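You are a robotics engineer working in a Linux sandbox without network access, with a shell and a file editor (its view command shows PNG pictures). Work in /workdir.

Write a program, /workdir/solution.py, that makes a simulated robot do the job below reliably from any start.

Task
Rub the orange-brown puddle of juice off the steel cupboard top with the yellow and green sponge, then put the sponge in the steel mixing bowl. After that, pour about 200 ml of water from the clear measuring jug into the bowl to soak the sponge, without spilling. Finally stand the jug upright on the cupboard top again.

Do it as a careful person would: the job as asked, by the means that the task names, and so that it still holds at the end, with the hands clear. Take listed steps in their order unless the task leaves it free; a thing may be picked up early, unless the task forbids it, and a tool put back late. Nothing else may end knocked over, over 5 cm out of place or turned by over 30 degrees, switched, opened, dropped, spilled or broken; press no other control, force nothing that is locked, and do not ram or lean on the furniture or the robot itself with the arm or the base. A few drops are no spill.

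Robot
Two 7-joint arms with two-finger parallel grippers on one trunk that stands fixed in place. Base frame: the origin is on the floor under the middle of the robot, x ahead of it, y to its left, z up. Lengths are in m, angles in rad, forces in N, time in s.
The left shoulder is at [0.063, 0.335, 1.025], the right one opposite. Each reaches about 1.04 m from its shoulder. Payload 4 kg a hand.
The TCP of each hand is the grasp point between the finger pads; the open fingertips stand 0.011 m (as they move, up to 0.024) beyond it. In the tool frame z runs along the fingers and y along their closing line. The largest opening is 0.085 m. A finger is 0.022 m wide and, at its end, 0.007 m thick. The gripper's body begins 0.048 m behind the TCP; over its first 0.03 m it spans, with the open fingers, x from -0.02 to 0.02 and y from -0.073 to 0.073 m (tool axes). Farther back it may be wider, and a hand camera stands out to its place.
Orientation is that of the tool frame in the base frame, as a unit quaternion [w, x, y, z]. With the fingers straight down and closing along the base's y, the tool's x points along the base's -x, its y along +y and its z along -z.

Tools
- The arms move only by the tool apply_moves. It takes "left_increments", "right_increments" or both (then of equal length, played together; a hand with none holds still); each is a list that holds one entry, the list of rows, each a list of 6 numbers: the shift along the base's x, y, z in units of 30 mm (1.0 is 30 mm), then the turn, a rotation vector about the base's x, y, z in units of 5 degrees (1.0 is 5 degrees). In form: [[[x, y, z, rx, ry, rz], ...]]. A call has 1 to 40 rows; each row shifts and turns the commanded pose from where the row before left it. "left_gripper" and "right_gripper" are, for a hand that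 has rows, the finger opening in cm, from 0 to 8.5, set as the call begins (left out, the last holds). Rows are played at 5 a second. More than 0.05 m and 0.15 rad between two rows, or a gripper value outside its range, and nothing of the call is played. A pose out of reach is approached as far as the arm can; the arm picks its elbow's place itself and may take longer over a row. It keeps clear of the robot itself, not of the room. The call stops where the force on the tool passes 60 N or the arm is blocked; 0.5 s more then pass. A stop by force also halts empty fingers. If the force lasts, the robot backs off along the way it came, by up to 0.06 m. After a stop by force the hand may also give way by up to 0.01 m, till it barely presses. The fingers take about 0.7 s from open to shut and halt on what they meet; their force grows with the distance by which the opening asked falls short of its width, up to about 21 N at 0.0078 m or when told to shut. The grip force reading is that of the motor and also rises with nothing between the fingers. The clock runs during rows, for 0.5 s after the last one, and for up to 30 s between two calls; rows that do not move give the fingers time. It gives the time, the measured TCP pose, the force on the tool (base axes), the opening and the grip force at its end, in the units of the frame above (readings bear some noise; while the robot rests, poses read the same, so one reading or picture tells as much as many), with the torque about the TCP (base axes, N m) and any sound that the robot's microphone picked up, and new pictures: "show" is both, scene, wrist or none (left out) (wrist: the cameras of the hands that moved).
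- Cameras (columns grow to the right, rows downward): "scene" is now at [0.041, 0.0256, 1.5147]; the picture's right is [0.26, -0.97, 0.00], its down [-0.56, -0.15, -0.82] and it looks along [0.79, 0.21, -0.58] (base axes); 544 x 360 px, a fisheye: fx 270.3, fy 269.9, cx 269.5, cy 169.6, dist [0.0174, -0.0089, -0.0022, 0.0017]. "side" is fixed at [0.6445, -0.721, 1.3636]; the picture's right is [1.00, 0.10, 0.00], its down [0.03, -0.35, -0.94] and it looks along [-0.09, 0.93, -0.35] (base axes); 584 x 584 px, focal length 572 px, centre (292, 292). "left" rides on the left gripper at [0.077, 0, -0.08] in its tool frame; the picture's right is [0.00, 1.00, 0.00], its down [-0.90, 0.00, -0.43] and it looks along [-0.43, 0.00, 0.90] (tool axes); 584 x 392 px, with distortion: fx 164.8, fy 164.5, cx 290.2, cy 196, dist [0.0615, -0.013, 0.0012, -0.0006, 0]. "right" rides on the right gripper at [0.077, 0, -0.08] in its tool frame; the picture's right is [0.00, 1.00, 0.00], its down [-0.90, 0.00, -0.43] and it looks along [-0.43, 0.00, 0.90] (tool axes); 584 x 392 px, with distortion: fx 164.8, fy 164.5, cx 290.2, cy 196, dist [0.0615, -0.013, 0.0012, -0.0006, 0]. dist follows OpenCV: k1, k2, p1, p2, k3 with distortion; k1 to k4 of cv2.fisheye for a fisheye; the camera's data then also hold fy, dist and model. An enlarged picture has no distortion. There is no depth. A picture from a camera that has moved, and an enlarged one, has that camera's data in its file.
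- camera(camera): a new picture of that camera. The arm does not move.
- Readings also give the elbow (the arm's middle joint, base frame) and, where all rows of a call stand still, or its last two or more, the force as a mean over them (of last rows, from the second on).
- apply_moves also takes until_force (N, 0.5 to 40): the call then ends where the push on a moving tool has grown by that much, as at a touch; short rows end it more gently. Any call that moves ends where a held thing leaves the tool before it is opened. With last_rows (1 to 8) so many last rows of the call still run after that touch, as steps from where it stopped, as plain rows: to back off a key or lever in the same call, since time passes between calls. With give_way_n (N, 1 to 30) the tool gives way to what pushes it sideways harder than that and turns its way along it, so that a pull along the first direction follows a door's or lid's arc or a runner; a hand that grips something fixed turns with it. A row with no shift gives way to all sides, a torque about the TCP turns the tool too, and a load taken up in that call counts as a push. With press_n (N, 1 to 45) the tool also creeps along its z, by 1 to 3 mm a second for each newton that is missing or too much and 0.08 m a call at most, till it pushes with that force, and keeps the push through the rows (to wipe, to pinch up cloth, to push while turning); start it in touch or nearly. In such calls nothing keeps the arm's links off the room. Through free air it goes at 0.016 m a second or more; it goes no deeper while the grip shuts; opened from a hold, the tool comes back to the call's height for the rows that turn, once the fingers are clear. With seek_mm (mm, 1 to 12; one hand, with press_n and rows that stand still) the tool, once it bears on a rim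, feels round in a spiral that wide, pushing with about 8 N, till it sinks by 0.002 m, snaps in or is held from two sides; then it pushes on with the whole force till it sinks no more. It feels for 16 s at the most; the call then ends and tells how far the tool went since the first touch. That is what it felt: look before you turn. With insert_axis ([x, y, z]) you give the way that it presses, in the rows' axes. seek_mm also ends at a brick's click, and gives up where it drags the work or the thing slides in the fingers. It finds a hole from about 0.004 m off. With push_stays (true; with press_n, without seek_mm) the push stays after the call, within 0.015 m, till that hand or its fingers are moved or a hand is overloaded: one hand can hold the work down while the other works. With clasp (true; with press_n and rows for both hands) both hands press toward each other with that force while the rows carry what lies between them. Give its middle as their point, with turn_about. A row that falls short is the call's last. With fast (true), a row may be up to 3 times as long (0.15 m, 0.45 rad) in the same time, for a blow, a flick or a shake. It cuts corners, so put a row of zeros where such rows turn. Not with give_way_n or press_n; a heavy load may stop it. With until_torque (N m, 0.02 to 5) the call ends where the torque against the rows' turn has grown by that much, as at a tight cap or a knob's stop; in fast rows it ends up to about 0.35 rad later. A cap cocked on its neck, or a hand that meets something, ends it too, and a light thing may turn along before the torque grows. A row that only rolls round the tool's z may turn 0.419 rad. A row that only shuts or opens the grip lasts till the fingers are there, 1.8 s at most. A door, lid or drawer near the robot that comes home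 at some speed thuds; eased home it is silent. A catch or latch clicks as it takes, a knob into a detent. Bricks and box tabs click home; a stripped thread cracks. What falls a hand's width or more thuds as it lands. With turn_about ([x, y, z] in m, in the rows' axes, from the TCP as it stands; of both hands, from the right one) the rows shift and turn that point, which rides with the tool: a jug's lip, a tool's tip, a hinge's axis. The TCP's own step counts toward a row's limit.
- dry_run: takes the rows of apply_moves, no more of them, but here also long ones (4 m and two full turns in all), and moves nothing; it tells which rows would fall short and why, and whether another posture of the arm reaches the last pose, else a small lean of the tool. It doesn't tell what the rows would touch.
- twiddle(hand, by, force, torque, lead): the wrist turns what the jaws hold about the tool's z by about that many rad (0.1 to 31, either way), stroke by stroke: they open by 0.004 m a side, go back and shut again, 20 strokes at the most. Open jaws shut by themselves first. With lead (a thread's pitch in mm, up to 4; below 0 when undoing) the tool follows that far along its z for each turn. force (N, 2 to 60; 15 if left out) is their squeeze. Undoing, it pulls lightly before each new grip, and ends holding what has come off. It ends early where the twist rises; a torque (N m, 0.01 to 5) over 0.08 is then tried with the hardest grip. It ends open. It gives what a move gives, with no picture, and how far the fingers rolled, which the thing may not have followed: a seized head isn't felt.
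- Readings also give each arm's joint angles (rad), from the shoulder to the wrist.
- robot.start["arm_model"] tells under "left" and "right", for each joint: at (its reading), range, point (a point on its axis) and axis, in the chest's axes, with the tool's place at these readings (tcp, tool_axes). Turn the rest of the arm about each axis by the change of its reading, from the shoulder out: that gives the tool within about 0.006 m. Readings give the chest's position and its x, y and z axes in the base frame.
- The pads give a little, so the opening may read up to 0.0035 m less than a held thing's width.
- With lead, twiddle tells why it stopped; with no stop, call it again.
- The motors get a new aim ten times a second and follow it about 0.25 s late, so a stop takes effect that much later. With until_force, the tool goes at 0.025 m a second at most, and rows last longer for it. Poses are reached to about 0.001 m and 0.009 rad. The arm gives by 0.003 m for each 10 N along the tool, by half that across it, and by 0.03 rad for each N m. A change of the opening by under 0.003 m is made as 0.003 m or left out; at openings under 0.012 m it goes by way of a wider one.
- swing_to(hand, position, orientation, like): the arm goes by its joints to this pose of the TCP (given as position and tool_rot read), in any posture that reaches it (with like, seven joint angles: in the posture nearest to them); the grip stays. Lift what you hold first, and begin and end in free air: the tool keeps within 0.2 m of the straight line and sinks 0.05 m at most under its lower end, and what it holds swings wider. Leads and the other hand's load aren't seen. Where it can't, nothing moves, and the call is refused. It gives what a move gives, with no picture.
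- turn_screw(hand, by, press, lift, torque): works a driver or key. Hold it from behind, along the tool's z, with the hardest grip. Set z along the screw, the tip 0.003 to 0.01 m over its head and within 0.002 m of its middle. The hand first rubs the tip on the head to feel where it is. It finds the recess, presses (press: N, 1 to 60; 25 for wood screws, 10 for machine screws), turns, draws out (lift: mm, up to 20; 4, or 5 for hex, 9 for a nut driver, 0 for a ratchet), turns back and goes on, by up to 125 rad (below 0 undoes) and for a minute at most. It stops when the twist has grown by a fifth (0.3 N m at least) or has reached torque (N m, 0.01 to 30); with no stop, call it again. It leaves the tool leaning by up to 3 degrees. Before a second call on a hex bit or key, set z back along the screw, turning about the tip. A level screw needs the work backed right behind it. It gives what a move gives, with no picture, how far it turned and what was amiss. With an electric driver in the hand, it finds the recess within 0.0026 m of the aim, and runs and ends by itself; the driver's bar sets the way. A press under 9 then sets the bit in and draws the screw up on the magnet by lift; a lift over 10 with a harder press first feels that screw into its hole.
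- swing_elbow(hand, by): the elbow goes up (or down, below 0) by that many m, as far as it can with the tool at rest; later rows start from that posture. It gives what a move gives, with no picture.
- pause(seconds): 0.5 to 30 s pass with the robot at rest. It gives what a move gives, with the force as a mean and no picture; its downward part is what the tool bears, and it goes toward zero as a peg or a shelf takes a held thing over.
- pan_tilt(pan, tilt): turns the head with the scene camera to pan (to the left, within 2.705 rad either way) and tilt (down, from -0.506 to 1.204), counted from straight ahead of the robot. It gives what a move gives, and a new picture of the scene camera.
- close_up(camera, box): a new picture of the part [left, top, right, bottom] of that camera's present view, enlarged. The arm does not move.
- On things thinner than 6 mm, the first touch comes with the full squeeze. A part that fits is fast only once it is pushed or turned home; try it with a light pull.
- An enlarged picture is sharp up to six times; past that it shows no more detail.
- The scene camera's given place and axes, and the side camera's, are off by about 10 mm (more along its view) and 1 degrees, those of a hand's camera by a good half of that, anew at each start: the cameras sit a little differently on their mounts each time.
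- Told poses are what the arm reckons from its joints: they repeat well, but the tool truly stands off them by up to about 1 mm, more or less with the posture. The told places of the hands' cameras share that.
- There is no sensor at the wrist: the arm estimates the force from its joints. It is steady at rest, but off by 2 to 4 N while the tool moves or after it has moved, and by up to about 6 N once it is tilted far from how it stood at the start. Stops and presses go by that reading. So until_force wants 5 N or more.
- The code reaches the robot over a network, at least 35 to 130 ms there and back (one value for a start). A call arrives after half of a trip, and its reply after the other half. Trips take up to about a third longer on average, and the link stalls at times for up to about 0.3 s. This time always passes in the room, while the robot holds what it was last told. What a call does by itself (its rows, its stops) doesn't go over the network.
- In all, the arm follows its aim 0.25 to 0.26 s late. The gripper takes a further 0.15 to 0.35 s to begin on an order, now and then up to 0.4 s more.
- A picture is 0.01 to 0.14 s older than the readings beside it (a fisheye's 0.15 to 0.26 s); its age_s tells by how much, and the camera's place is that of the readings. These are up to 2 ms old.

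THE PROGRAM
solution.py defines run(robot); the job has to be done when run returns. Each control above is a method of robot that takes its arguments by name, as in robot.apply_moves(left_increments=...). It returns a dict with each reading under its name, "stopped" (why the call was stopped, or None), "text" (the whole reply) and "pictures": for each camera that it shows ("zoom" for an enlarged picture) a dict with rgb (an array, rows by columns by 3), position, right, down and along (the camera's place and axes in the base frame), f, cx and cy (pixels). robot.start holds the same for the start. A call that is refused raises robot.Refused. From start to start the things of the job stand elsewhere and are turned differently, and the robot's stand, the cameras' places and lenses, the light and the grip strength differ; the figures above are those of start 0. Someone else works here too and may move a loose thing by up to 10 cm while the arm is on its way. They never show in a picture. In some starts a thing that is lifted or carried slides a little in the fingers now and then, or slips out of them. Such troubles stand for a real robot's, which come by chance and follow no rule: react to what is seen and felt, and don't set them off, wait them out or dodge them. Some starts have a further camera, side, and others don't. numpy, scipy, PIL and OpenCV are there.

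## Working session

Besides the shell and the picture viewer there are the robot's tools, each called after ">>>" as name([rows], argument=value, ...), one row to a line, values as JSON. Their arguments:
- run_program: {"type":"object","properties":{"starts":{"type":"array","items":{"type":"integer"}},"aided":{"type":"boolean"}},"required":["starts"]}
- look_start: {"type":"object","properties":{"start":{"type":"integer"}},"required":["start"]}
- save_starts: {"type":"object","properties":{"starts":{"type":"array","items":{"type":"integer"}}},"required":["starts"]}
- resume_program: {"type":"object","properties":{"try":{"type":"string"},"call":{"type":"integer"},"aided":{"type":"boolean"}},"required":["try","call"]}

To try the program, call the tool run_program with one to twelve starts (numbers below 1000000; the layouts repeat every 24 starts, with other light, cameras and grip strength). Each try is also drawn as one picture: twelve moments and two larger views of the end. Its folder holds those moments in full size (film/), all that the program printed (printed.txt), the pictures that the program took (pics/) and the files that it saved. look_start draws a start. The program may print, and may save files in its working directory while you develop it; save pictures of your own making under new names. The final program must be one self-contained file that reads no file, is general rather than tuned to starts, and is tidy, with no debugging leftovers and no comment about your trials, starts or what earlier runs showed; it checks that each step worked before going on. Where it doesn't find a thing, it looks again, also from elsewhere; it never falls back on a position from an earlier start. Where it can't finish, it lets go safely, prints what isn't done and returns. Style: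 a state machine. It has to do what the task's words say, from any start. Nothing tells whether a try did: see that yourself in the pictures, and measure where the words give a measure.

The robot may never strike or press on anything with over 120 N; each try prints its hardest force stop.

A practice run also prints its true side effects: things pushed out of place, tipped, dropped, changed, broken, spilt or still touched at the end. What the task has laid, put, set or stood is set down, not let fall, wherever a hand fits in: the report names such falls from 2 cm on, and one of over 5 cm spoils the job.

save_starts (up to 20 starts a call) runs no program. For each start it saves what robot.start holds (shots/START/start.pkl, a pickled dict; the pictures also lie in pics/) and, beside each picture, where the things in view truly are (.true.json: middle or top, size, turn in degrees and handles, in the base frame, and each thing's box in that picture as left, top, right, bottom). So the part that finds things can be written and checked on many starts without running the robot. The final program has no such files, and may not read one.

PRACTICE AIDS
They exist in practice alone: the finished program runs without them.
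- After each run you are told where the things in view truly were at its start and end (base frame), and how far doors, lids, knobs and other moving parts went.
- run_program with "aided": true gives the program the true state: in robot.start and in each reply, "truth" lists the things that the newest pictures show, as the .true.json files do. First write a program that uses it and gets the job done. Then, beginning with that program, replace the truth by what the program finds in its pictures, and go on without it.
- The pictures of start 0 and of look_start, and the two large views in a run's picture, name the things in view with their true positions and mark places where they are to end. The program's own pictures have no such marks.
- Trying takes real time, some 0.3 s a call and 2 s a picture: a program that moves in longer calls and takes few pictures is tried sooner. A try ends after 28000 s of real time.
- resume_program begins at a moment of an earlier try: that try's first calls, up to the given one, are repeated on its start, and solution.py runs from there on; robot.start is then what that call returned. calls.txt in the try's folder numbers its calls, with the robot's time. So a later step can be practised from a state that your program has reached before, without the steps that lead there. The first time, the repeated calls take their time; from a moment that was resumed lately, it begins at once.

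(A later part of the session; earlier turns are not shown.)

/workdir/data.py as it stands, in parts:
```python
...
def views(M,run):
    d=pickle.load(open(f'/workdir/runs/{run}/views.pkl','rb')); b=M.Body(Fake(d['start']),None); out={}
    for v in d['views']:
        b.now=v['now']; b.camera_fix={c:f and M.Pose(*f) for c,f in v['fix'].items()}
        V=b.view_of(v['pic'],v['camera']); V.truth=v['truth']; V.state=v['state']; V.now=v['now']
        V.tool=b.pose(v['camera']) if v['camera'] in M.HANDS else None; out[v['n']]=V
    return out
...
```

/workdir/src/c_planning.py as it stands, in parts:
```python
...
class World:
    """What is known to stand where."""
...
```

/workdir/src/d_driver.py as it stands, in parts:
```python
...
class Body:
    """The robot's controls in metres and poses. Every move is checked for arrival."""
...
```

```bash
cd /workdir && cat src/c_routes.py
```

```text
# ------------------------------------------------------------------ routes for the sponge and the jug
# A `hold` is the tool's pose in the frame of the thing that it holds.

OPEN, ON_SPONGE, AT_HANDLE, AT_RIM, SHUT = 0.085, 0.025, 0.028, 0.032, 0.0
OVER_ALL = 0.165                    # a load's foot so high over the top clears the bowl and the jug
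HOVER = 0.03                        # the jug's foot is so high over the top while its water is read
SPONGE_BULGE = 0.008                # squeezed, the sponge reaches so much farther from the hand
SPONGE_BULK = np.column_stack([grid([-0.027, 0.027], [-0.012, 0.012], [0.02]), np.full(4, 0.02)])
JUG_BULK = np.column_stack([np.vstack([circle(0.034, 0.018, 8), circle(0.038, 0.07, 8), circle(0.042, 0.126, 8),
                                       [[0.055, 0, 0.128], [-0.085, 0, 0.12], [-0.082, 0, 0.045]]]), np.full(27, 0.02)])
YAWS = np.arange(0, 360, 15) * DEG
AWKWARD, RELAY_COST = 3.0, 4.0      # costs over which it pays to turn the jug first, or to change hands
BRIM_X = 0.064                      # the water runs over once it stands at the rim's height this far from the axis


def load_of(bulk, hold):
    """A held thing's spheres in the tool frame."""
    return np.column_stack([hold.inverse().apply(bulk[:, :3]), bulk[:, 3]])


def raised(pose, hold, height):
    """The tool's pose moved up or down till the held thing's foot is at that height over the top."""
    return pose.shifted(UP * (TOP_Z + height - (pose * hold.inverse()).p[2]))


class Planner:
    """Makes routes and rates them. Where q is given they begin at that posture, else at any."""

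    def __init__(self, arms, world):
        self.arms, self.world = arms, world
        self.whim, self.dice = 0.0, np.random.default_rng(0)       # how much chance adds to the costs

    def rate(self, hand, options, q, turning=0.25):
        options = [(legs, cost + self.whim * self.dice.random(), facts) for legs, cost, facts in options]
        if q is not None:
            here = self.arms[hand].tool_at(q)
            options = [(legs, cost + turning * max(here.angle_to(leg.pose) for leg in legs[:2]), facts)
                       for legs, cost, facts in options]
        return rate_routes(self.arms[hand], self.world, options, q)

    def outward(self, hand, point):
        return unit((point - self.arms[hand].shoulder) * [1, 1, 0])

    def hidden_share(self, hand, q, carried, points):
        """The share of the points that the arm, in the posture q, or the bowl hides from the head."""
        centres, radii = self.arms[hand].spheres(q[None], carried, 8)
        offsets = np.vstack([centres[0], self.world.bowl + UP * 0.06]) - HEAD
        reach = np.sqrt((offsets ** 2).sum(1) - np.append(radii + 0.01, 0.1) ** 2)
        along = unit(points - HEAD) @ offsets.T
        return ((along > reach) & (along < np.linalg.norm(points - HEAD, axis=1)[:, None] + 0.05)).any(1).mean()

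    def withdraw(self, hand, q, opening):
        """Legs: back along the fingers, then up and toward the shoulder."""
        here, options = self.arms[hand].tool_at(q), []
        for back, pull in itertools.product((0.07, 0.11, 0.0), (0.0, 0.06, 0.12)):
            free = here.back(back)
            high = at_height(free.p - pull * self.outward(hand, free.p), max(free.p[2], TOP_Z + 0.24))
            options.append(([Leg(free, opening, ignore=["jug", "top", "bowl floor"], steps=1),
                             Leg(Pose(high, here.R), opening, steps=5)], 10 * abs(back - 0.07) + 2 * pull, {}))
        return self.rate(hand, options, q)

    def overlook(self, point):
        """Plans of either hand to hold its camera high over a point."""
        plans = []
        for hand in HANDS:
            options = []
            for swerve, pitch, short in itertools.product(around(0, 60, 30) * DEG, (75 * DEG, 60 * DEG), (0.06, 0.14)):
                azimuth = bearing(self.outward(hand, point)) + swerve
                pose = Pose(at_height(point - short * heading(azimuth), TOP_Z + 0.26), aim(azimuth, pitch))
                options.append(([Leg(pose, OPEN, steps=1)], 2 * short - pitch + 0.2 * abs(swerve), {}))
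            plans += self.rate(hand, options, None)
        return plans

    def pick_sponge(self, hand, sponge, q=None):
        """Legs: a look from high up, just over the sponge, around it, lifted."""
        options = []
        for flip, lean, roll, skew in itertools.product((0, np.pi), around(0, 30, 10) * DEG,
                                                        around(0, 5, 5) * DEG, around(0, 12, 12) * DEG):
            pinch = UP * max(0.024, sponge.size[2] - 0.035)
            hold = Pose(pinch + UP * SPONGE_BULGE, aim(0, np.pi / 2 - lean))
            lying = standing(sponge.pose.p, sponge.pose.yaw + flip + skew)
            grasp = lying * Pose(pinch, turn([roll, 0, 0]) @ hold.R)
            if grasp.R[:, 2] @ self.outward(hand, grasp.p) < -0.05:
                continue
            near = grasp.back(0.03 + sponge.size[2])
            legs = [Leg(near.shifted(UP * 0.15 - 0.08 * self.outward(hand, grasp.p)), OPEN, steps=2),
                    Leg(near, OPEN), Leg(grasp, OPEN, ignore=["top"], steps=1),
                    Leg(grasp.shifted(UP * 0.04), ON_SPONGE, load_of(SPONGE_BULK, hold), ["top"], 1)]
            options.append((legs, 0.8 * abs(lean) + 6 * abs(roll) + 2.5 * abs(skew), dict(hold=hold)))
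        return self.rate(hand, options, q, 3.0)

    def carry(self, hand, q, hold, load, goal, height):
        """Legs that lift a load to a height and bring it over the tool's goal."""
        here = self.arms[hand].tool_at(q)
        return [Leg(raised(here, hold, height), ON_SPONGE, load, ["top", "bowl floor"], 1),
                Leg(raised(goal, hold, height), ON_SPONGE, load, ["top"], 8)]

    def wipe(self, hand, q, hold, length, juice):
        """Legs: up, over the juice, down, then the corners of what the lanes cover."""
        load, options = load_of(SPONGE_BULK, hold), []
        for yaw, height in itertools.product(YAWS, (0.04, OVER_ALL)):
            axes = standing([0, 0], yaw)
            local = axes.inverse().apply(juice)
            middle, half = (local.max(0) + local.min(0)) / 2, np.ptp(local, axis=0) / 2
            side, end = max(half[0] + 0.028 - length / 2, 0.005), half[1] + 0.03

            def at(u, v):
                return axes * Pose([middle[0] + u, middle[1] + v, 0]) * hold

            lanes = np.linspace(-side, side, int(np.ceil(2 * side / (length / 3))) + 1)
            strokes = [at(u, v) for u in lanes for v in (-end, end, -end)]
            legs = self.carry(hand, q, hold, load, strokes[0], height) \
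                + [Leg(at(u * side, v * end), ON_SPONGE, load, ["top"], 2) for u, v in ((-1, -1), (-1, 1), (1, 1), (1, -1))]
            legs.append(Leg(strokes[-1].shifted(UP * 0.04), ON_SPONGE, load, ["top"], 1))
            options.append((legs, 3 * height, dict(strokes=strokes)))
        return self.rate(hand, options, q)

    def uncover(self, hand, q, hold, point):
        """Legs: up, then aside so that the arm doesn't hide the place around that point from the head."""
        load, options = load_of(SPONGE_BULK, hold), []
        for inward, along, yaw in itertools.product((0.0, 0.1), (-0.3, -0.2, 0.2, 0.3), YAWS):
            goal = standing(point + self.world.top.R @ [inward, along, 0], yaw) * hold
            options.append((self.carry(hand, q, hold, load, goal, OVER_ALL), abs(along), {}))
        plans, place = self.rate(hand, options, q), point + np.vstack([circle(r, 0, 12) for r in (0.04, 0.1, 0.14)])
        for plan in plans:
            plan.cost += 30 * self.hidden_share(hand, plan.end, np.vstack([hand_spheres(ON_SPONGE), load]), place)
        return plans

    def put_sponge(self, hand, q, hold, goals, height):
        """Legs: up, over the goal, down, opened, out again. A goal is the sponge's pose and its cost."""
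        load, options = load_of(SPONGE_BULK, hold), []
        for goal, cost in goals:
            down = goal * hold
            legs = self.carry(hand, q, hold, load, down, height) \
                + [Leg(down, ON_SPONGE, load, ["top", "bowl floor"]), Leg(down, OPEN, None, ["top", "bowl floor"], 1),
                   Leg(at_exit(down, self.outward(hand, down.p)), OPEN, None, ["top", "bowl floor"], 4)]
            options.append((legs, cost, dict(goal=goal)))
        return self.rate(hand, options, q)

    def stow(self, hand, q, hold):
        outward, goals = self.outward(hand, self.world.bowl), []
        for yaw, tip, shift in itertools.product(YAWS, (0, 10 * DEG, 20 * DEG), (0, 0.012)):
            place = self.world.bowl + shift * outward + UP * (0.006 + 0.035 * np.sin(tip))
            goals.append((Pose(place, turn(np.cross(outward, UP) * tip) @ turn(UP * yaw)), 2 * tip + 10 * shift))
        return self.put_sponge(hand, q, hold, goals, OVER_ALL)

    def relay(self, hand, q, hold, size):
        """Plans to lay the sponge on the top, where the other hand can bring it to the bowl if that may be."""
        places = [p for p in self.world.bare if level_distance(p, self.world.bowl) > BOWL_R + 0.1]
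        places.sort(key=lambda p: max(level_distance(p, arm.shoulder) for arm in self.arms.values()))
        goals = [(standing(p, yaw), 0.03 * rank) for rank, p in enumerate(places[:12]) for yaw in YAWS[::2]]
        plans = (self.put_sponge(hand, q, hold, goals, 0.04) or self.put_sponge(hand, q, hold, goals, OVER_ALL))[:8]
        for plan in plans:
            taken = self.pick_sponge(other(hand), Sponge(plan.goal, size))[:3]
            plan.cost += min([pick.cost + least_cost(self.stow(pick.hand, pick.end, pick.hold))
                              for pick in taken] + [3 * RELAY_COST])
        return plans

    def fetch_sponge(self, hand, sponge, juice, q=None):
        """Plans to pick it up, counting the wiping (if there is juice) and the way to the bowl."""
        plans = self.pick_sponge(hand, sponge, q)[:14 if q is None else 4]
        for plan in plans:
            end = plan.end
            if juice is not None:
                wiping = best_plan(self.wipe(hand, end, plan.hold, sponge.size[0], juice))
                plan.cost += min(wiping.cost, 2 * RELAY_COST) if wiping else 2 * RELAY_COST
                end = wiping.end if wiping else end
            plan.cost += min(least_cost(self.stow(hand, end, plan.hold)), RELAY_COST)
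        return plans

    def pouring(self, hold, azimuth, tilt):
        """The tool's pose with the jug tilted toward azimuth, its lip over the bowl and its foot over the rim."""
        axes = turn(UP * azimuth) @ turn([0, tilt, 0])
        height = BOWL_H + 0.028 + max(JUG_H * np.cos(tilt) - 0.021 * np.sin(tilt), 0.03)
        lip = self.world.bowl - 0.03 * heading(azimuth) + UP * height
        return Pose(lip - axes @ JUG_LIP, axes) * hold

    def pour_legs(self, hold, azimuth, load):
        return [Leg(self.pouring(hold, azimuth, tilt * DEG), 0.01, load, ["jug"], steps)
                for tilt, steps in ((0, 8), (25, 2), (45, 2), (68, 2))]

    def take_handle(self, hand, jug, q=None):
        """Legs: a look from high up, before the handle, around it, lifted, over the bowl, tilted."""
        options = []
        for side, pitch in itertools.product((-1, 1), (22 * DEG, 30 * DEG, 37 * DEG)):
            hold = Pose([-0.096, 0, 0.105], turn([0, -0.0365, 0]) @ aim(side * np.pi / 2, pitch)).back(0.008)
            grasp, load = jug * hold, load_of(JUG_BULK, hold)
            legs = [Leg(grasp.back(0.12).shifted(UP * 0.085), AT_HANDLE, steps=2),
                    Leg(grasp.back(0.07), AT_HANDLE, ignore=["jug"]), Leg(grasp, AT_HANDLE, ignore=["jug"], steps=1),
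                    Leg(grasp.shifted(UP * OVER_ALL), 0.01, load, ["jug"], 2)]
            if self.rate(hand, [(legs, 0, {})], q):
                options += [(legs + self.pour_legs(hold, azimuth, load),
                             3 * abs(pitch - 30 * DEG) + 0.3 * abs(wrap(azimuth - jug.yaw)), dict(hold=hold))
                            for azimuth in YAWS]
        return self.rate(hand, options, q, 3.0)

    def pour(self, hand, q, hold):
        """Legs: up, over the bowl, tilted."""
        load, here = load_of(JUG_BULK, hold), self.arms[hand].tool_at(q)
        up = Leg(raised(here, hold, OVER_ALL), 0.01, load, ["jug", "top"], 1)
        return self.rate(hand, [([up] + self.pour_legs(hold, azimuth, load), 0, dict(azimuth=azimuth))
                                for azimuth in YAWS], q, 0.3)

    def rest_jug(self, hand, q, hold, home, shunned):
        """Legs: up, over a free place near `home` where the head sees it well, down, drawn back, up."""
        load, here, options = load_of(JUG_BULK, hold), self.arms[hand].tool_at(q), []
        places = [p for p in self.world.bare if self.world.top.inverse().apply(p)[0] > 0.14]
        places = [home.p] + sorted(places, key=lambda p: level_distance(p, home.p))[4:130:5]
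        for place, yaw, height in itertools.product(places, around(0, 80, 20) * DEG, (HOVER, OVER_ALL)):
            goal = standing(place, home.yaw + yaw)
            down = goal * hold
            legs = [Leg(raised(here, hold, max(height, (here * hold.inverse()).p[2] - TOP_Z)), 0.01, load, ["jug", "top"], 1),
                    Leg(down.shifted(UP * height), 0.01, load, ["jug", "top"], 10), Leg(down, 0.01, load, ["jug", "top"]),
                    Leg(down.back(0.07), AT_HANDLE, ignore=["jug"], steps=1),
                    Leg(down.back(0.12).shifted(UP * 0.085), AT_HANDLE, ignore=["jug"], steps=2)]
            if height == OVER_ALL or (here * hold.inverse()).p[2] < TOP_Z + 2 * HOVER:
                options.append((legs, 5 * level_distance(place, home.p) + 0.5 * abs(yaw) + height
                                + 5 * sum(level_distance(place, p) < 0.05 for p in shunned), dict(goal=goal)))
        plans, arm = self.rate(hand, options, q, 0.0)[:150], self.arms[hand]
        outline = np.vstack([circle(0.055, HOVER + z, 12) for z in (0, 0.06, JUG_H)])
        for plan in plans:
            hover = plan.poses[2].shifted(UP * HOVER)
            plan.end = arm.follow(plan.end[None], hover.p[None], hover.R[None], 6)[0][0]
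            plan.cost += 8 * self.hidden_share(hand, plan.end, hand_spheres(0.01), plan.goal.p + outline)
        return sorted(plans, key=lambda plan: plan.cost)

    def shift_jug(self, hand, jug, goals, q=None):
        """Legs: a look from high up, over the rim, around it, drawn and turned to a goal, out again."""
        options = []
        for where, side, pitch in itertools.product(np.array([60, 80, 100, 120, 140, 220, 240, 260, 280, 300]) * DEG,
                                                    (-1, 1), (30 * DEG, 38 * DEG, 50 * DEG)):
            depth = 0.040 * np.sin(pitch) - 0.021
            hold = Pose(heading(where) * 0.0585 + UP * (JUG_H - depth), aim(where + side * np.pi / 2, pitch))
            pinch, load = jug * hold, load_of(JUG_BULK, hold)
            legs = [Leg(pinch.back(0.09).shifted(UP * 0.06), AT_RIM, steps=2),
                    Leg(pinch.back(0.02).shifted(UP * 0.04), AT_RIM, ignore=["jug"]),
                    Leg(pinch, AT_RIM, ignore=["jug"], steps=1)]
            if not self.rate(hand, [(legs, 0, {})], q):
                continue
            for goal, cost in goals:
                way = [standing(goal.p, jug.yaw + share * wrap(goal.yaw - jug.yaw)) * hold for share in np.linspace(0, 1, 9)]
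                out = [Leg(way[-1].back(0.02).shifted(UP * 0.04), AT_RIM, ignore=["jug"], steps=1),
                       Leg(way[-1].back(0.09).shifted(UP * 0.06), AT_RIM, ignore=["jug"], steps=1)]
                options.append((legs + [Leg(pose, 0.005, load, ["jug", "top"], 1) for pose in way] + out,
                                cost + 2 * (50 * DEG - pitch), dict(hold=hold, goal=goal)))
        return self.rate(hand, options, q, 3.0)

    def handy_poses(self, jug):
        """Poses near the jug's in which a hand can take its handle, with 10 degrees to spare, and their costs."""
        goals, present, yaws = [], self.world.jug, around(0, 140, 20) * DEG
        for pull in (0.02, 0.07):
            place, costs = jug.p - pull * self.world.top.R[:, 0], []
            for yaw in yaws:
                self.world.jug = standing(place, jug.yaw + yaw)
                costs.append([least_cost(self.take_handle(hand, self.world.jug)) for hand in HANDS])
            goals += [(standing(place, jug.yaw + yaw), cost + 0.6 * abs(yaw) + 6 * pull)
                      for yaw, cost in zip(yaws[1:] - 10 * DEG, np.maximum(costs[1:], costs[:-1]).min(1)) if cost < AWKWARD]
        self.world.jug = present
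        return goals


def at_exit(pose, outward):
    """A pose well over this one and nearer to the shoulder."""
    return Pose(at_height(pose.p - 0.03 * outward, TOP_Z + 0.2), pose.R)


def other(hand):
    return HANDS[hand == HANDS[0]]


def least_cost(plans):
    return min((plan.cost for plan in plans), default=np.inf)


def best_plan(plans):
    return min(plans, key=lambda plan: plan.cost, default=None)


def brim_tilt(volume):
    """The tilt at which the jug holds just so much water."""
    z = np.linspace(JUG_FLOOR, JUG_H, 140)
    radius = np.polyval(JUG_INSIDE, z)

    def held(tilt):
        u = np.clip((BRIM_X - (JUG_H - z) / np.tan(tilt)) / radius, -1, 1)
        return 1e6 * np.mean(radius ** 2 * (np.arccos(u) - u * np.sqrt(1 - u * u))) * (JUG_H - JUG_FLOOR)

    return brentq(lambda tilt: held(tilt) - np.clip(volume, 20, 1100), 1 * DEG, 89 * DEG)
```

```bash
cd /workdir && cat src/b_vision.py src/b_vision2.py
```

```text
# ------------------------------------------------------------------ finding things

def climb(score, best, spread, rounds=12, count=100):
    """Evolution strategy: the values near `best` that score highest, and their score."""
    rng = np.random.default_rng(0)
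    mean, cover = np.asarray(best, float), np.diag(np.square(spread))
    for _ in range(rounds):
        tries = np.vstack([best, rng.multivariate_normal(mean, cover, count, method="eigh")])
        scores = score(tries)
        elite = tries[np.argsort(-scores)[:count // 7]]
        cover = 0.3 * cover + 0.7 * (elite - mean).T @ (elite - mean) / len(elite)
        best, mean = elite[0], elite.mean(0)
    return best, float(scores.max())


def best_of(score, tries):
    scores = np.concatenate([score(tries[i:i + 1000]) for i in range(0, len(tries), 1000)])
    return tries[scores.argmax()]


def grid(*axes):
    return np.stack(np.meshgrid(*axes, indexing="ij"), -1).reshape(-1, len(axes))


def around(middle, reach, step):
    return middle + np.arange(-round(reach / step), round(reach / step) + 1) * step


def on_top(top, points, margin=0.0):
    local = top.inverse().apply(points)
    return (np.abs(local[..., 0] - TOP_DEPTH / 2) < TOP_DEPTH / 2 + margin) \
        & (np.abs(local[..., 1]) < TOP_LENGTH / 2 + margin)


def places_on_top(top, step):
    return top.apply(grid(np.arange(0, TOP_DEPTH, step), around(0, TOP_LENGTH / 2, step), [0]))


def tints(view, top):
    """Two pictures: how much redder than green, and greener than blue, than the steel it is."""
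    logs = np.log(cv2.GaussianBlur(view.rgb.astype(np.float32), (0, 0), 0.7) + 4)
    ratios = logs[..., :2] - logs[..., 1:]
    steel = (view.grey > 60) & ~view.hidden
    flat = steel & on_top(top, view.on_level(view.pixels, TOP_Z), -0.02)
    ratios -= np.median(ratios[flat if flat.sum() > 2000 else steel], axis=0)
    ratios[view.hidden | (view.grey < 25)] = 0
    return ratios[..., 0], ratios[..., 1]


def blobs(mask, least):
    """The connected parts of a mask with at least so many pixels, the largest first."""
    labels, _ = ndimage.label(mask)
    sizes = np.bincount(labels.ravel())[1:]
    return [labels == i + 1 for i in np.argsort(-sizes) if sizes[i] >= least]


class Lines:
    """How clearly an edge or a thin line runs through each place of a view, and which way."""

    def __init__(self, view, blur, faintest=2.0):
        self.view = view
        smooth = cv2.GaussianBlur(np.log(view.grey + 10), (0, 0), min(blur, 1.0))
        gx, gy = cv2.Scharr(smooth, -1, 1, 0), cv2.Scharr(smooth, -1, 0, 1)
        power = gx * gx + gy * gy
        grain = np.median(power[~view.hidden & (view.grey > 25)])
        field = np.dstack([gy * gy - gx * gx, -2 * gx * gy]) / (power + faintest ** 2 * grain)[..., None]
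        self.field = cv2.GaussianBlur(field.astype(np.float32), (0, 0), blur)

    def support(self, points, tangents):
        """For each point of a curve: 1 on a clear line along it, 0 on none or where unseen."""
        pixels = self.view.project(points)
        dx, dy = np.moveaxis(unit(self.view.project(points + 0.0005 * tangents) - pixels), -1, 0)
        field = self.view.sample(self.field, pixels)
        return (field[..., 0] * (dx * dx - dy * dy) + field[..., 1] * 2 * dx * dy) * self.view.sees(pixels)


def find_top(view):
    """The top's pose, by the step from bright steel to the dark cupboard under its front edge."""
    bright = cv2.GaussianBlur(np.log(view.grey + 10), (0, 0), 1.0)

    def step(points, toward):
        inner, outer = view.project(points + 0.02 * toward), view.project(points - 0.02 * toward)
        seen = view.sees(inner) & view.sees(outer) & (view.sample(view.grey, outer) > 12)
        return np.clip(view.sample(bright, inner) - view.sample(bright, outer), -0.5, 0.5) * seen

    def front(tries):
        inward = heading(tries[:, :1])
        along = np.cross(UP, inward) * np.linspace(-0.7, 0.7, 60)[:, None]
        return step(inward * tries[:, 1:, None] + along + UP * (TOP_Z - TOP_APRON), inward).mean(1)

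    rough = best_of(front, grid(around(0, np.pi, 2 * DEG), np.arange(0.25, 0.9, 0.015)))
    (angle, distance), contrast = climb(front, rough, [1 * DEG, 0.01], 6)
    if contrast < 0.15:
        return None
    edge = standing(heading(angle) * distance, angle)
    shifts = around(0, 0.3, 0.005)
    ends = edge.apply(grid(np.linspace(0.02, 0.3, 15), shifts + TOP_LENGTH / 2, [0]))
    return edge.shifted(edge.R[:, 1] * shifts[step(ends, -edge.R[:, 1]).reshape(15, -1).sum(0).argmax()])


def sponge_in_bowl(view, top, bowl):
    pixels = view.project(bowl + grid(around(0, 0.06, 0.002), around(0, 0.06, 0.002), [0.035]))
    covered = (view.sample(sponge_colours(view, top).astype(np.float32), pixels) > 0.5) & view.sees(pixels)
    NOTE('inbowl', view.camera, covered.sum() * 0.002 ** 2 / (SPONGE[0] * SPONGE[1]))
    return covered.sum() * 0.002 ** 2 > 0.4 * SPONGE[0] * SPONGE[1]


def find_juice(view, top, faintest=0.11):
    """The orange-brown patches on the top, the largest first, each as places 2 mm apart."""
    red, yellow = tints(view, top)
    orange = ((red + yellow > faintest) & (yellow > 0.5 * red) & (yellow < 2.3 * red)).astype(np.float32)
    places = places_on_top(top, 0.002).reshape(len(np.arange(0, TOP_DEPTH, 0.002)), -1, 3)
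    pixels = view.project(places)
    return [places[patch] for patch in blobs((view.sample(orange, pixels) > 0.5) & view.sees(pixels), 4)]


def find_puddle(view, top):
    """The largest patch of juice that is wholly in view and clear of the things along the wall, or None."""
    for patch in find_juice(view, top):
        middle = patch.mean(0)
        if len(patch) > 300 and top.inverse().apply(middle)[0] < TOP_DEPTH - 0.15 \
                and view.sees(view.project(middle + 1.25 * (patch - middle))).all():
            return patch
    return None


class Sponge:
    """Where the sponge lies: its middle, the way of its long side, its length, width and height."""

    def __init__(self, pose, size):
        self.pose, self.size = pose, size


def sponge_colours(view, top):
    """1 where the view is green, 2 where it is yellow."""
    red, yellow = tints(view, top)
    return 1 * ((red < -0.12) & (yellow > 0.07)) + 2 * ((yellow > 0.26) & (red >= -0.12) & (red < 0.4 * yellow))


def find_sponge(view, top):
    """Fits a green and yellow block, lying on any of its sides, to the colours in the view."""
    colours = sponge_colours(view, top)
    places = view.on_level(view.pixels, TOP_Z + 0.02)
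    best, found = 0.5, None
    for blob in blobs(ndimage.binary_closing((colours > 0) & on_top(top, places, 0.05), iterations=2), 40)[:5]:
        middle = np.median(places[blob], axis=0)
        near = np.flatnonzero((np.linalg.norm(places - middle, axis=-1) < 0.13) & ~view.hidden)
        near = near[np.random.default_rng(0).permutation(len(near))[:3000]]
        rays, seen = view.rays(view.pixels.reshape(-1, 2)[near]), colours.ravel()[near]
        for lying in ([0, 0, 0], [np.pi, 0, 0], [np.pi / 2, 0, 0], [0, np.pi / 2, 0]):
            size = np.abs(turn(lying)) @ SPONGE

            def agreement(tries):
                axes = turn(tries[:, 2:] * UP) @ turn(lying)
                eye = (view.pose.p - np.insert(tries[:, :2], 2, TOP_Z + size[2] / 2, 1))[:, None] @ axes
                ways = (rays @ axes).astype(np.float32) + 1e-9
                to_middle, across = -eye.astype(np.float32) / ways, SPONGE.astype(np.float32) / 2 / np.abs(ways)
                enter, leave = (to_middle - across).max(-1), (to_middle + across).min(-1)
                drawn = (enter < leave) * np.where(eye[..., 2] + enter * ways[..., 2] > SPONGE_GREEN, 1, 2)
                both = (drawn > 0) & (seen > 0)
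                return (both.sum(1) + (both & (drawn == seen)).sum(1)) / 2 / ((drawn > 0) | (seen > 0)).sum(1)

            rough = best_of(agreement, grid(middle[:1], middle[1:2], around(0, np.pi, 15 * DEG)))
            (x, y, yaw), fit = climb(agreement, rough, [0.008, 0.008, 10 * DEG], 8, 42)
            if fit > best:
                across = size[1] > size[0]
                best, found = fit, Sponge(standing([x, y], yaw + across * np.pi / 2), size[[1, 0, 2] if across else [0, 1, 2]])
            if best > 0.8:
                NOTE('sponge', view.camera, found, best)
                return found
    NOTE('sponge', view.camera, found, best)
    return found


def find_bowl(view, top, near=None):
    """The bowl's place, by the ring of its rim: anywhere on the top, or near a place."""
    ring = circle(BOWL_R - 0.004, BOWL_H - 0.006, 72)

    def rim(lines):
        return lambda tries: lines.support(np.insert(tries, 2, TOP_Z, 1)[:, None] + ring, np.cross(UP, ring)).mean(1)

    pixel = view.pixel_size(view.on_level(view.centre, TOP_Z + BOWL_H))
    places = places_on_top(top, 0.006)[:, :2] if near is None else grid(*(around(x, 0.13, 0.005) for x in near[:2]))
    rough = best_of(rim(Lines(view, max(0.005 / pixel, 2.0), 4.0)), places)
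    place, fit = climb(rim(Lines(view, max(0.003 / pixel, 1.2), 4.0)), rough, [0.004, 0.004], 6, 42)
    place = at_height(place, TOP_Z)
    seen = view.sees(view.project(place + ring)).mean()
    NOTE('bowl', view.camera, place, fit / max(seen, 0.01), seen)
    return place if seen > 0.35 and fit > 0.4 * seen else None


def find_posts(view, top):
    """The coloured things that stand along the wall, each as a place, a radius and its top's height."""
    rays = view.rays(view.pixels)
    reach = (TOP_DEPTH - 0.1 - top.inverse().apply(view.pose.p)[0]) / np.maximum(rays @ top.R[:, 0], 0.05)
    points = view.pose.p + rays * reach[..., None]
    high = (points[..., 2] > TOP_Z + 0.04) & (points[..., 2] < TOP_Z + 0.4) & on_top(top, points)
    coloured = ndimage.binary_closing(high & (np.hypot(*tints(view, top)) > 0.12), iterations=2)
    return [(points[blob].mean(0), 0.07, points[blob][:, 2].max() + 0.01) for blob in blobs(coloured, 15)]


def find_bare(view, top):
    """Places with nothing but steel to be seen for a hand's width around."""
    places = places_on_top(top, 0.03)
    pixels = view.project(places[:, None] + np.vstack([circle(r, 0, 16) for r in (0.02, 0.045, 0.07)]))
    plain = (view.sample(np.hypot(*tints(view, top)), pixels) < 0.1) & view.sees(pixels)
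    return places[plain.all(1) & on_top(top, places, -0.08)]


def jug_candidates(view, top):
    """Places where the top looks faintly blue-green over a jug's width, the likeliest first."""
    red, yellow = tints(view, top)
    glassy = np.where((red > -0.13) & (np.abs(yellow) < 0.035), np.clip(-red, -0.03, 0.04), -0.02)
    glassy = cv2.GaussianBlur(glassy.astype(np.float32), (0, 0), 1.0)
    places = places_on_top(top, 0.008)
    toward = unit((view.pose.p - places) * [1, 1, 0])[:, None]

    def tint(body):
        pixels = view.project(places[:, None] + toward * body[:, :1] + np.cross(UP, toward) * body[:, 1:2]
                              + UP * body[:, 2:])
        return view.sample(glassy, pixels) * view.sees(pixels)

    inside = tint(grid([-0.03, 0.03], [-0.035, 0, 0.035], [0.005, 0.03, 0.055]))
    outside = tint(np.vstack([grid([0], [-0.075, 0.075], [0.005, 0.035, 0.065]), grid([0.07], [-0.02, 0.02], [0])]))
    scores, found = inside.mean(1) - 0.7 * np.maximum(outside, 0).mean(1), []
    while len(found) < 3 and scores.max() > 0.005:
        found.append(places[scores.argmax()])
        scores[np.linalg.norm(places - found[-1], axis=1) < 0.1] = 0
    return found


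def with_tangents(curves):
    return np.vstack(curves), np.vstack([unit(np.gradient(curve, axis=0)) for curve in curves])


def jug_body_lines(eye):
    """The foot and the two sides as they show from `eye`, all in the jug's frame."""
    graze = np.arccos(min(np.polyval(JUG_OUTSIDE, eye[2]) / np.hypot(eye[0], eye[1]), 1))
    near = heading(bearing(eye) + 0.9 * np.linspace(-graze, graze, 24))
    heights = np.linspace(0.012, 0.11, 20)[:, None]
    return [near * 0.0513, near * 0.0518 + UP * 0.0068] \
        + [heading(bearing(eye) + side) * np.polyval(JUG_OUTSIDE, heights) + UP * heights for side in (-graze, graze)]


def jug_turning_lines(eye):
    """The rim with its spout and the handle's two outlines: what changes as the jug turns."""
    angles = np.linspace(-np.pi, np.pi, 96, endpoint=False)
    spout = np.cos(np.minimum(np.abs(angles) / SPOUT_HALF_ANGLE, 1) * np.pi / 2) ** 2.6
    rim = heading(angles) * (JUG_RIM_R + (JUG_LIP[0] - JUG_RIM_R) * spout)[:, None] + UP * JUG_H
    along = with_tangents([HANDLE_LINE])[1]
    outward = np.cross(along, eye - HANDLE_LINE)
    wide, thin = HANDLE_HALF_WIDTH * np.array([0, 1, 0]), HANDLE_HALF_THICKNESS * np.cross(along, [0, 1, 0])
    a, b = (outward @ wide)[:, None], (outward * thin).sum(1)[:, None]
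    return [rim] + [HANDLE_LINE + side * (a * wide + b * thin) / np.hypot(a, b) for side in (-1, 1)]


def water_support(lines, centres, levels):
    ring = circle(1, 0, 72)
    radii = np.polyval(JUG_INSIDE, levels)[:, None, None]
    return lines.support(centres[:, None] + ring * radii, np.cross(UP, ring))


class Jug:
    """The jug's pose, the water's height on its axis, and how well each was seen (0 to 1)."""

    def __init__(self, pose, level, fit=0.0, water_fit=0.0):
        self.pose, self.level, self.fit, self.water_fit = pose, level, fit, water_fit


def fit_jug(view, guess, shift, rise, tilt, any_yaw=False):
    """Fits the jug's lines to the view. The guessed pose may be off by about shift, rise, tilt."""
    pose, level, middle = guess, None, UP * JUG_H / 2
    pixel = view.pixel_size(guess.apply(middle))
    for blur in (max(shift / 2.5, 0.002), 0.0016, 0.0006):
        lines = Lines(view, max(blur / pixel, 1.0))
        if any_yaw and level is not None:
            turned = [pose * Pose([0, 0, 0], turn(UP * yaw)) for yaw in around(0, np.pi, 2 * DEG)]
            pose, any_yaw = max(turned, key=lambda p: jug_turn_support(lines, p)), False
        eye = pose.inverse().apply(view.pose.p)
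        turning = [circle(JUG_RIM_R, JUG_H, 96)] if any_yaw else jug_turning_lines(eye)
        points, tangents = with_tangents(jug_body_lines(eye) + turning)
        levels = np.arange(0.012, 0.125, 0.0005)
        level = levels[water_support(lines, pose.apply(UP * levels[:, None]), levels).sum(1).argmax()]

        def placed(tries):
            R = turn(tries[:, 3:6]) @ pose.R
            return pose.apply(middle) + tries[:, :3] - R @ middle, R

        def score(tries):
            p, R = placed(tries)
            solid = lines.support(points @ R.transpose(0, 2, 1) + p[:, None], tangents @ R.transpose(0, 2, 1))
            water = water_support(lines, p + R[:, :, 2] * tries[:, 6:], tries[:, 6])
            strain = ((p[:, 2] - guess.p[2]) / rise) ** 2 + ((R[:, :, 2] - guess.R[:, 2]) ** 2).sum(1) / tilt ** 2
            return np.hstack([solid, water]).mean(1) - 0.006 * strain

        lean = min(tilt, 10 * blur)
        spread = [2.5 * blur, 2.5 * blur, min(rise, 2 * blur), lean, lean, 0 if any_yaw else 12 * blur, 2 * blur]
        best, _ = climb(score, [0, 0, 0, 0, 0, 0, level], spread, 16, 140)
        pose, level = Pose(*(part[0] for part in placed(best[None]))), best[6]

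    def seen_share(where):
        return max(view.sees(view.project(where)).mean(), 0.4)

    surface = pose.apply(UP * level)
    return Jug(pose, level, lines.support(pose.apply(points), tangents @ pose.R.T).mean() / seen_share(pose.apply(points)),
               water_support(lines, surface[None], np.array([level])).mean() / seen_share(surface + circle(0.052, 0, 36)))


def jug_turn_support(lines, pose):
    points, tangents = with_tangents(jug_turning_lines(pose.inverse().apply(lines.view.pose.p)))
    return lines.support(pose.apply(points), tangents @ pose.R.T).sum()


def water_volume(level):
    """What the upright jug holds up to that height."""
    slope, radius = JUG_INSIDE
    return 1e6 * np.pi * ((radius + slope * level) ** 3 - (radius + slope * JUG_FLOOR) ** 3) / (3 * slope)


def hand_camera_fix(view, tool):
    """How a hand camera truly sits, by where the edges of the open fingers' pads show. None if unclear."""
    to_camera = view.told.inverse() * tool
    points, tangents = with_tangents([to_camera.apply(np.linspace(start, end, 10) * [1, side, 1] / 1000)
                                      for start, end in PAD_EDGES for side in (-1, 1)])

    def support(lines):
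        def score(tries):
            back = turn(tries[:, 3:]) @ view.told.R.T
            fit = lines.support((points - tries[:, None, :3]) @ back + view.pose.p, tangents @ back).mean(1)
            return fit - 0.002 * ((tries[:, 3:] / (0.5 * DEG)) ** 2).sum(1)
        return score

    across, along = around(0, 0.0135, 0.0015), around(0, 0.024, 0.003)
    rough = best_of(support(Lines(view, 2.0, 6.0)), grid(across, across, along, [0], [0], [0]))
    best, fit = climb(support(Lines(view, 0.7, 6.0)), rough, [0.0007, 0.0007, 0.0015, 0.004, 0.004, 0.006], 20)
    return Pose(best[:3], turn(best[3:])) if fit > 0.55 else None
```

```bash
cd /workdir && cat dev.py data.py build.py exp/ov2.py
```

```text
# ---- DEV HOOKS
import pickle as _pickle, time as _time, traceback as _tb
np.set_printoptions(precision=3, suppress=True, linewidth=200)
_T, _S = {}, dict(n=0, body=None, log=None, views=[])
_call = Body.call
def _spy(self, control, **k):
    _S['body'] = self
    r = _call(self, control, **k); _S['n'] += 1
    for t in r.get('truth', []) or []:
        old = _T.get(t['name']); _T[t['name']] = t
        if old and 'centre' in t and np.linalg.norm(np.subtract(t['centre'], old['centre'])) > 0.012:
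            _w('   truth: %s %s -> %s yaw %s' % (t['name'], old['centre'], t['centre'], t.get('yaw')))
    if control in ('apply_moves', 'swing_to'):
        h = k.get('hand') or ('left' if 'left_increments' in k else 'right')
        rows = k.get(h + '_increments')
        _w('   #%d %.1f %s %s n=%s %s p=%s w=%.4f F=%s q=%s %s' % (_S['n'], r['time_s'], control[:5], h[0], rows and len(rows[0]),
           {a: b for a, b in k.items() if a in ('until_force', 'press_n', h + '_gripper')} or '', np.array(r[h + '_position']), r[h + '_width'],
           np.array(r[h + '_contact_force']).round(0), np.array(r[h + '_joint angles']).round(2), r['stopped'] or ''))
        for line in r['text'].splitlines():
            if any(w in line for w in ('sound', 'short', 'thud', 'heard')): _w('      text: ' + line[:200])
    for cam, p in (r.get('pictures') or {}).items():
        _w('   #%d picture %s %s' % (_S['n'], control, k.get('camera', '')))
        _S['views'].append(dict(n=_S['n'], camera=k.get('camera', 'scene'), pic=dict(p), truth=dict(_T), state=_S.get('state'), fix={c: f and (f.p, f.R) for c, f in self.camera_fix.items()},
                                now={a: b for a, b in self.now.items() if a not in ('pictures', 'text', 'truth')}))
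    return r
Body.call = _spy
def _w(s):
    if _S['log'] is None: _S['log'] = open('log.txt', 'w')
    _S['log'].write(s + '\n'); _S['log'].flush()
def _mm(v): return (np.asarray(v) * 1000).round(1)
def NOTE(tag, *a):
    try:
        if tag == 'state':
            _S['state'] = a[0]; _S['job'] = a[1]; _w('== %s  t=%.0f call=%d' % (a[0], a[1].body.now['time_s'], _S['n']))
        elif tag == 'sponge':
            cam, f, fit = a; s = 'sponge %s fit %.2f' % (cam, fit)
            if f:
                s += ' at %s yaw %.0f size %s' % (f.pose.p, f.pose.yaw / DEG, f.size)
                if 'sponge' in _T: s += ' err %s' % _mm((f.pose.p - _T['sponge']['centre'])[:2])
            _w(s)
        elif tag == 'bowl':
            cam, p, fit, seen = a; s = 'bowl %s %s fit %.2f seen %.2f' % (cam, p, fit, seen)
            if 'steel mixing bowl' in _T: s += ' err %s' % _mm((p - _T['steel mixing bowl']['centre'])[:2])
            _w(s)
        elif tag == 'jug':
            cam, j = a[:2]; s = 'jug %s %s yaw %.1f tilt %.1f fit %.2f level %.4f (%.0f ml) wfit %.2f' % (cam, j.pose.p, j.pose.yaw / DEG, j.pose.tilt / DEG, j.fit, j.level, water_volume(j.level), j.water_fit)
            if len(a) > 2: s += ' | moved %s %s' % (_mm(j.pose.p - a[2].p), (turn_of(a[2].R.T @ j.pose.R) / DEG).round(1))
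            if 'measuring jug' in _T:
                t = _T['measuring jug']; s += ' | err handle %s centre %s yaw %.1f truetilt %s' % (_mm(j.pose.apply([-0.0945, 0, 0.08]) - t['handles'][0]), _mm(j.pose.apply([-0.0145, 0, 0.072]) - t['centre']), wrap(j.pose.yaw - np.pi - t['yaw'] * DEG) / DEG, t.get('tilt'))
            _w(s)
        elif tag == 'gauge':
            _w('gauge %.0f ml wfit %.2f hold %s' % (a[0], a[1], _mm(a[2].p)))
        elif tag == 'top':
            s = 'top %s %.1f' % (a[0].p, a[0].yaw / DEG)
            if 'steel cupboard top' in _T: s += ' err %s' % _mm((a[0].apply([0.288, 0, 0]) - _T['steel cupboard top']['top'])[:2])
            _w(s)
        elif tag == 'peak':
            if PEAK:
                job = a[0]; job.body.picture(job.hand); _w('peak told %.1f true %s' % (job.last_tilt / DEG, _T['measuring jug']['tilt']))
        else:
            _w(tag + ' ' + ' '.join(str(np.round(x, 3)) if isinstance(x, (float, np.ndarray)) else str(x) for x in a))
    except Exception:
        _w('NOTE failed ' + _tb.format_exc()[-300:])
PEAK = False
_run = run
def run(robot):
    for t in robot.start.get('truth', []) or []: _T[t['name']] = t
    try:
        _run(robot)
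    except Exception:
        _w(_tb.format_exc()); print(_tb.format_exc()[-500:])
    finally:
        _pickle.dump(dict(views=_S['views'], start={k: v for k, v in robot.start.items() if k != 'pictures'}), open('views.pkl', 'wb'))
import pickle,glob,sys,importlib,types,numpy as np
def mod(*extra):
    src=''.join(open(p).read() for p in sorted(glob.glob('/workdir/src/*.py'))+list(extra))
    open('/workdir/_all.py','w').write(src+'\n\ndef NOTE(*a): pass\n'*(not extra))
    sys.modules.pop('_all',None)
    return importlib.import_module('_all')
class Fake:
    def __init__(s,start): s.start=start
def survey(M):
    out={}
    for f in sorted(glob.glob('/workdir/runs/01[234]_start*/data.pkl')):
        s=int(f.split('start')[1].split('/')[0]); d=pickle.load(open(f,'rb'))
        b=M.Body(Fake(d['start']),None); V={}
        for tag,pic,now in d['views']:
            b.now=now; V.setdefault(tag,[]).append(b.view_of(pic,'scene'))
        out[s]=(V,d['truth'],d['start'])
    return dict(sorted(out.items()))
def jug_truth(M,t):
    a=np.radians(t['yaw']); return M.standing(np.array(t['handles'][0])-0.0945*M.heading(a), a+np.pi)
def top_truth(M,t):
    c=np.array(t['top']); n=M.heading(np.radians(t['yaw']+90)); n*=np.sign(n@c)
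    return M.standing(c-n*0.288,M.bearing(n))
def views(M,run):
    d=pickle.load(open(f'/workdir/runs/{run}/views.pkl','rb')); b=M.Body(Fake(d['start']),None); out={}
    for v in d['views']:
        b.now=v['now']; b.camera_fix={c:f and M.Pose(*f) for c,f in v['fix'].items()}
        V=b.view_of(v['pic'],v['camera']); V.truth=v['truth']; V.state=v['state']; V.now=v['now']
        V.tool=b.pose(v['camera']) if v['camera'] in M.HANDS else None; out[v['n']]=V
    return out
def draw(V,pts,col=(255,0,0),im=None,k=1):
    import cv2
    if im is None:
        im=V.rgb.copy(); im[V.hidden]=im[V.hidden]*0.8+np.array([0,0,50])
        im=cv2.resize(im,None,fx=k,fy=k,interpolation=cv2.INTER_CUBIC)
    for u,v in V.project(np.reshape(pts,(-1,3))):
        if abs(u)<5000: cv2.circle(im,(int((u+.5)*k-.5+.5),int((v+.5)*k-.5+.5)),0 if k==1 else 1,col,-1)
    return im
"""build.py          -> final solution.py (NOTE lines stripped)
   build.py dev ...  -> with dev hooks and further files"""
import sys,glob,re
src=''.join(open(p).read() for p in sorted(glob.glob('/workdir/src/*.py')))
if sys.argv[1:2]==['dev']:
    src+=''.join(open(p).read() for p in ['/workdir/dev.py']+sys.argv[2:])
else:
    src=re.sub(r'(?m)^ *NOTE\(.*\n','',src)
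compile(src,'solution.py','exec')
open('/workdir/solution.py','w').write(src)
print(len(src.splitlines()),'lines')
import sys; sys.path.insert(0,'/workdir')
import data,cv2,numpy as np,mont
M=data.mod(); from _all import *
def overlay(v,j,im=None):
    eye=j.pose.inverse().apply(v.pose.p)
    pts=np.vstack(jug_body_lines(eye)+jug_turning_lines(eye))
    im=data.draw(v,j.pose.apply(pts),im=im); im=data.draw(v,j.pose.apply(UP*j.level)+circle(np.polyval(JUG_INSIDE,j.level),0,72),(0,0,255),im)
    return im
if __name__=='__main__':
    V=data.views(M,sys.argv[1]); ims=[]
    for n in map(int,sys.argv[2:]):
        v=V[n]; im=data.draw(v,np.zeros((0,3))); ims.append(im[...,::-1])
    mont.mont(ims,'/workdir/v/a.png',3,labels=sys.argv[2:])
```

```bash
cd /workdir && ls runs | tail -12; grep -n -v 'truth:' runs/019_start22/log.txt | awk '/== fetch_jug/{f=1} f' | cut -c1-220 | head -60
```

```text
014_start21
014_start22
014_start23
014_start33
015_start10
016_start10
017_start10
018_start10
019_start1
019_start22
019_start3
019_start9
77:== fetch_jug  t=106 call=41
78:   #42 111.5 swing l n=None  p=[0.258 0.581 1.235] w=0.0851 F=[0. 1. 2.] q=[-0.93  0.05 -0.03  1.2   0.    1.89 -0.62] 
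79:   #43 115.3 swing l n=None  p=[0.374 0.27  1.235] w=0.0851 F=[0. 1. 2.] q=[ 0.13  0.05 -0.06  1.2   0.    1.89 -1.62] 
80:   #44 119.4 swing l n=None  p=[0.763 0.362 1.278] w=0.0851 F=[-0.  2.  2.] q=[ 0.17  0.35 -0.    1.24  0.86  0.73 -1.61] 
81:   #45 123.5 swing l n=None  p=[0.829 0.058 1.138] w=0.0851 F=[0. 1. 2.] q=[ 0.19  0.64  0.01  1.28  1.71 -0.42 -1.59] 
82:   #46 126.3 apply l n=7 {'left_gripper': 2.8} p=[0.829 0.058 1.138] w=0.0281 F=[0. 1. 2.] q=[ 0.19  0.64  0.01  1.28  1.71 -0.43 -1.59] 
83:   #47 picture camera left
84:   #48 picture close_up left
85:jug left [ 0.864 -0.076  0.898] yaw -123.3 tilt 0.1 fit 0.62 level 0.0724 (555 ml) wfit 0.85 | moved [-4.8 14.4 -1.7] [-0.1 -0.1  2.4] | err handle [-0.2  0.6 -1.8] centre [-0.1  0.8 -1.7] yaw -0.3 truetilt 0
86:   #49 128.6 apply l n=5  p=[0.857 0.045 1.034] w=0.0281 F=[1. 0. 2.] q=[ 0.18  0.81 -0.07  1.3   1.25 -0.34 -1.07] 
87:   #50 picture camera left
88:   #51 picture close_up left
89:jug left [ 0.864 -0.077  0.898] yaw -123.3 tilt 0.1 fit 0.61 level 0.0727 (557 ml) wfit 0.80 | moved [ 0.2 -0.3 -1.7] [-0.   0.1 -0. ] | err handle [-0.   0.1 -1.5] centre [ 0.   0.3 -1.6] yaw -0.3 truetilt 0
90:   #52 130.3 apply l n=2  p=[0.857 0.044 1.034] w=0.0281 F=[1. 1. 1.] q=[ 0.18  0.82 -0.06  1.31  1.19 -0.36 -1.03] 
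91:   #53 133.8 apply l n=15 {'until_force': 12} p=[0.91  0.008 1.009] w=0.0281 F=[0. 3. 1.] q=[ 0.22  0.98 -0.08  1.03  1.49 -0.28 -1.33] 
92:   #54 136.4 apply l n=7 {'left_gripper': 0.0} p=[0.911 0.007 1.008] w=0.0099 F=[-0.  1.  1.] q=[ 0.22  0.99 -0.08  1.03  1.49 -0.28 -1.33] 
93:   #55 138.2 apply l n=6  p=[0.912 0.008 1.014] w=0.0103 F=[ 1.  2. -7.] q=[ 0.26  0.98  0.01  1.    1.67 -0.31 -1.58] 
94:== recover  t=138 call=55
95:== go_on  t=138 call=55
96:== rest_jug  t=138 call=55
97:   #56 142.2 apply l n=12  p=[0.91  0.008 1.017] w=0.0103 F=[ 1.  1. -4.] q=[ 0.26  0.97  0.    1.    1.64 -0.33 -1.57] stopped in row 12 (left hand): the arm was blocked; the commanded pose is now the measured one
98:== recover  t=142 call=56
99:== go_on  t=142 call=56
100:== rest_jug  t=142 call=56
101:   #57 145.7 apply l n=12  p=[0.911 0.008 1.015] w=0.0103 F=[ 1.  0. -6.] q=[ 0.26  0.97  0.02  1.    1.66 -0.33 -1.59] 
102:== recover  t=146 call=57
103:== go_on  t=146 call=57
104:== rest_jug  t=146 call=57
106:   #58 150.1 apply l n=14  p=[0.926 0.045 1.029] w=0.0103 F=[ 1.  1. -4.] q=[ 0.21  0.98  0.04  0.96  1.67 -0.4  -1.6 ] stopped in row 14 (left hand): the arm was blocked; the commanded pose is now the measured one
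107:== recover  t=150 call=58
108:== go_on  t=150 call=58
109:== rest_jug  t=150 call=58
110:   #59 153.6 apply l n=11  p=[0.925 0.045 1.025] w=0.0103 F=[ 0.  1. -6.] q=[ 0.21  0.98  0.05  0.96  1.68 -0.4  -1.61] 
111:== recover  t=154 call=59
112:== go_on  t=154 call=59
113:== rest_jug  t=154 call=59
115:   #60 158.0 apply l n=14  p=[ 0.925 -0.015  1.008] w=0.0103 F=[ 0.  1. -3.] q=[ 0.32  1.03  0.11  0.89  1.71 -0.34 -1.72] stopped in row 14 (left hand): the arm was blocked; the commanded pose is now the measured on
116:== recover  t=158 call=60
117:== go_on  t=158 call=60
118:== rest_jug  t=158 call=60
120:   #61 162.9 apply l n=18  p=[ 0.858 -0.064  1.038] w=0.0103 F=[ 0.  1. -4.] q=[ 0.27  0.99  0.04  0.9   1.76 -0.67 -1.57] 
121:== read_jug  t=163 call=61
122:   #62 picture pan_tilt 
123:   #63 picture close_up scene
124:jug scene [ 0.789 -0.135  0.929] yaw -148.1 tilt 1.9 fit 0.54 level 0.0711 (544 ml) wfit 0.71 | moved [ 4.1 -7.9 -0.5] [ 1.5  1.3 -4.7] | err handle [  4.7 -13.4   1.1] centre [  3.1 -11.7  -0.9] yaw -2.1 truetilt 1
125:gauge 544 ml wfit 0.71 hold [-96.1  -7.4 108. ]
126:== carry_jug  t=164 call=63
128:   #64 173.0 apply l n=35  p=[0.757 0.407 1.162] w=0.0103 F=[-1.  1. -5.] q=[-0.48  0.83  0.14  0.82  1.87 -1.54 -1.57] 
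129:   #65 picture pan_tilt 
130:bowl scene [0.587 0.308 0.9  ] fit 0.69 seen 1.00 err [ 0.7 -2.8]
131:== pour  t=174 call=65
132:pour 543.796 543.796 0.0 55.826
134:   #66 178.5 apply l n=16  p=[0.735 0.402 1.234] w=0.0099 F=[ 2.  1. -6.] q=[-0.51  0.54  0.05  1.26  1.74 -1.24 -0.67] 
135:   #67 186.1 apply l n=35  p=[0.716 0.392 1.235] w=0.0099 F=[ 2.  2. -5.] q=[-0.53  0.47  0.02  1.45  1.62 -1.18 -0.34] 
137:   #68 190.7 apply l n=20  p=[0.755 0.413 1.161] w=0.0099 F=[ 1.  1. -2.] q=[-0.49  0.83  0.13  0.81  1.88 -1.54 -1.56] 
138:== rest_jug  t=191 call=68
140:   #69 199.8 apply l n=40  p=[ 0.798 -0.062  1.038] w=0.0099 F=[ 1.  1. -3.] q=[ 0.26  0.82 -0.08  1.25  1.6  -0.48 -1.37] 
141:   #70 201.2 apply l n=4  p=[ 0.798 -0.062  1.039] w=0.0099 F=[ 1.  0. -3.] q=[ 0.26  0.82 -0.08  1.25  1.6  -0.48 -1.37] 
142:== read_jug  t=201 call=70
143:   #71 picture pan_tilt 
```

```bash
cd /workdir && sed -n 53,58p runs/019_start22/calls.txt | cut -c1-300; cat runs/019_start22/printed.txt | head -20; python - <<'E'
import pickle,numpy as np
d=pickle.load(open('runs/019_start22/views.pkl','rb'))
np.set_printoptions(precision=3,suppress=True)
for h in ('left','right'): print(np.array(d['start']['arm_model'][h]['range']).T)
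E
cat > exp/e22.py <<'E'


def run(robot):
    body = Body(robot, World())
    for rows in ([[0,0,0.2,0,0,0]]*5, [[0,0,1.0,0,0,0]]*5):
        r = robot.dry_run(left_increments=[rows]); print(r['text'][:600])
    for i in range(3):
        r = robot.apply_moves(left_increments=[[[0,0,0.2,0,0,0]]*5+[[0]*6]*3]); print(r['stopped'], r['left_position'], r['left_joint angles'], r['left_tool_rot'], r['left_contact_force'], r['left_ft_torque'])
    print(r['text'][:1500])
E
python build.py dev exp/e22.py
```

```text
53 133.8 s apply_moves
54 136.4 s apply_moves
55 138.2 s apply_moves
56 142.2 s apply_moves
57 145.7 s apply_moves
58 150.1 s apply_moves
fetch_jug: the left hand fell short
rest_jug: the left hand was stopped (stopped in row 12 (left hand): the arm was blocked; the commanded pose is now the measured one)
rest_jug: the left hand fell short
rest_jug: the left hand was stopped (stopped in row 14 (left hand): the arm was blocked; the commanded pose is now the measured one)
rest_jug: the left hand fell short
rest_jug: the left hand was stopped (stopped in row 14 (left hand): the arm was blocked; the commanded pose is now the measured one)
Poured about 227 ml.
[[-3.054 -2.199 -3.054  0.035 -3.054 -2.042 -3.054]
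 [ 3.054  2.199  3.054  2.531  3.054  2.042  3.054]]
[[-3.054 -2.199 -3.054  0.035 -3.054 -2.042 -3.054]
 [ 3.054  2.199  3.054  2.531  3.054  2.042  3.054]]
1810 lines
```

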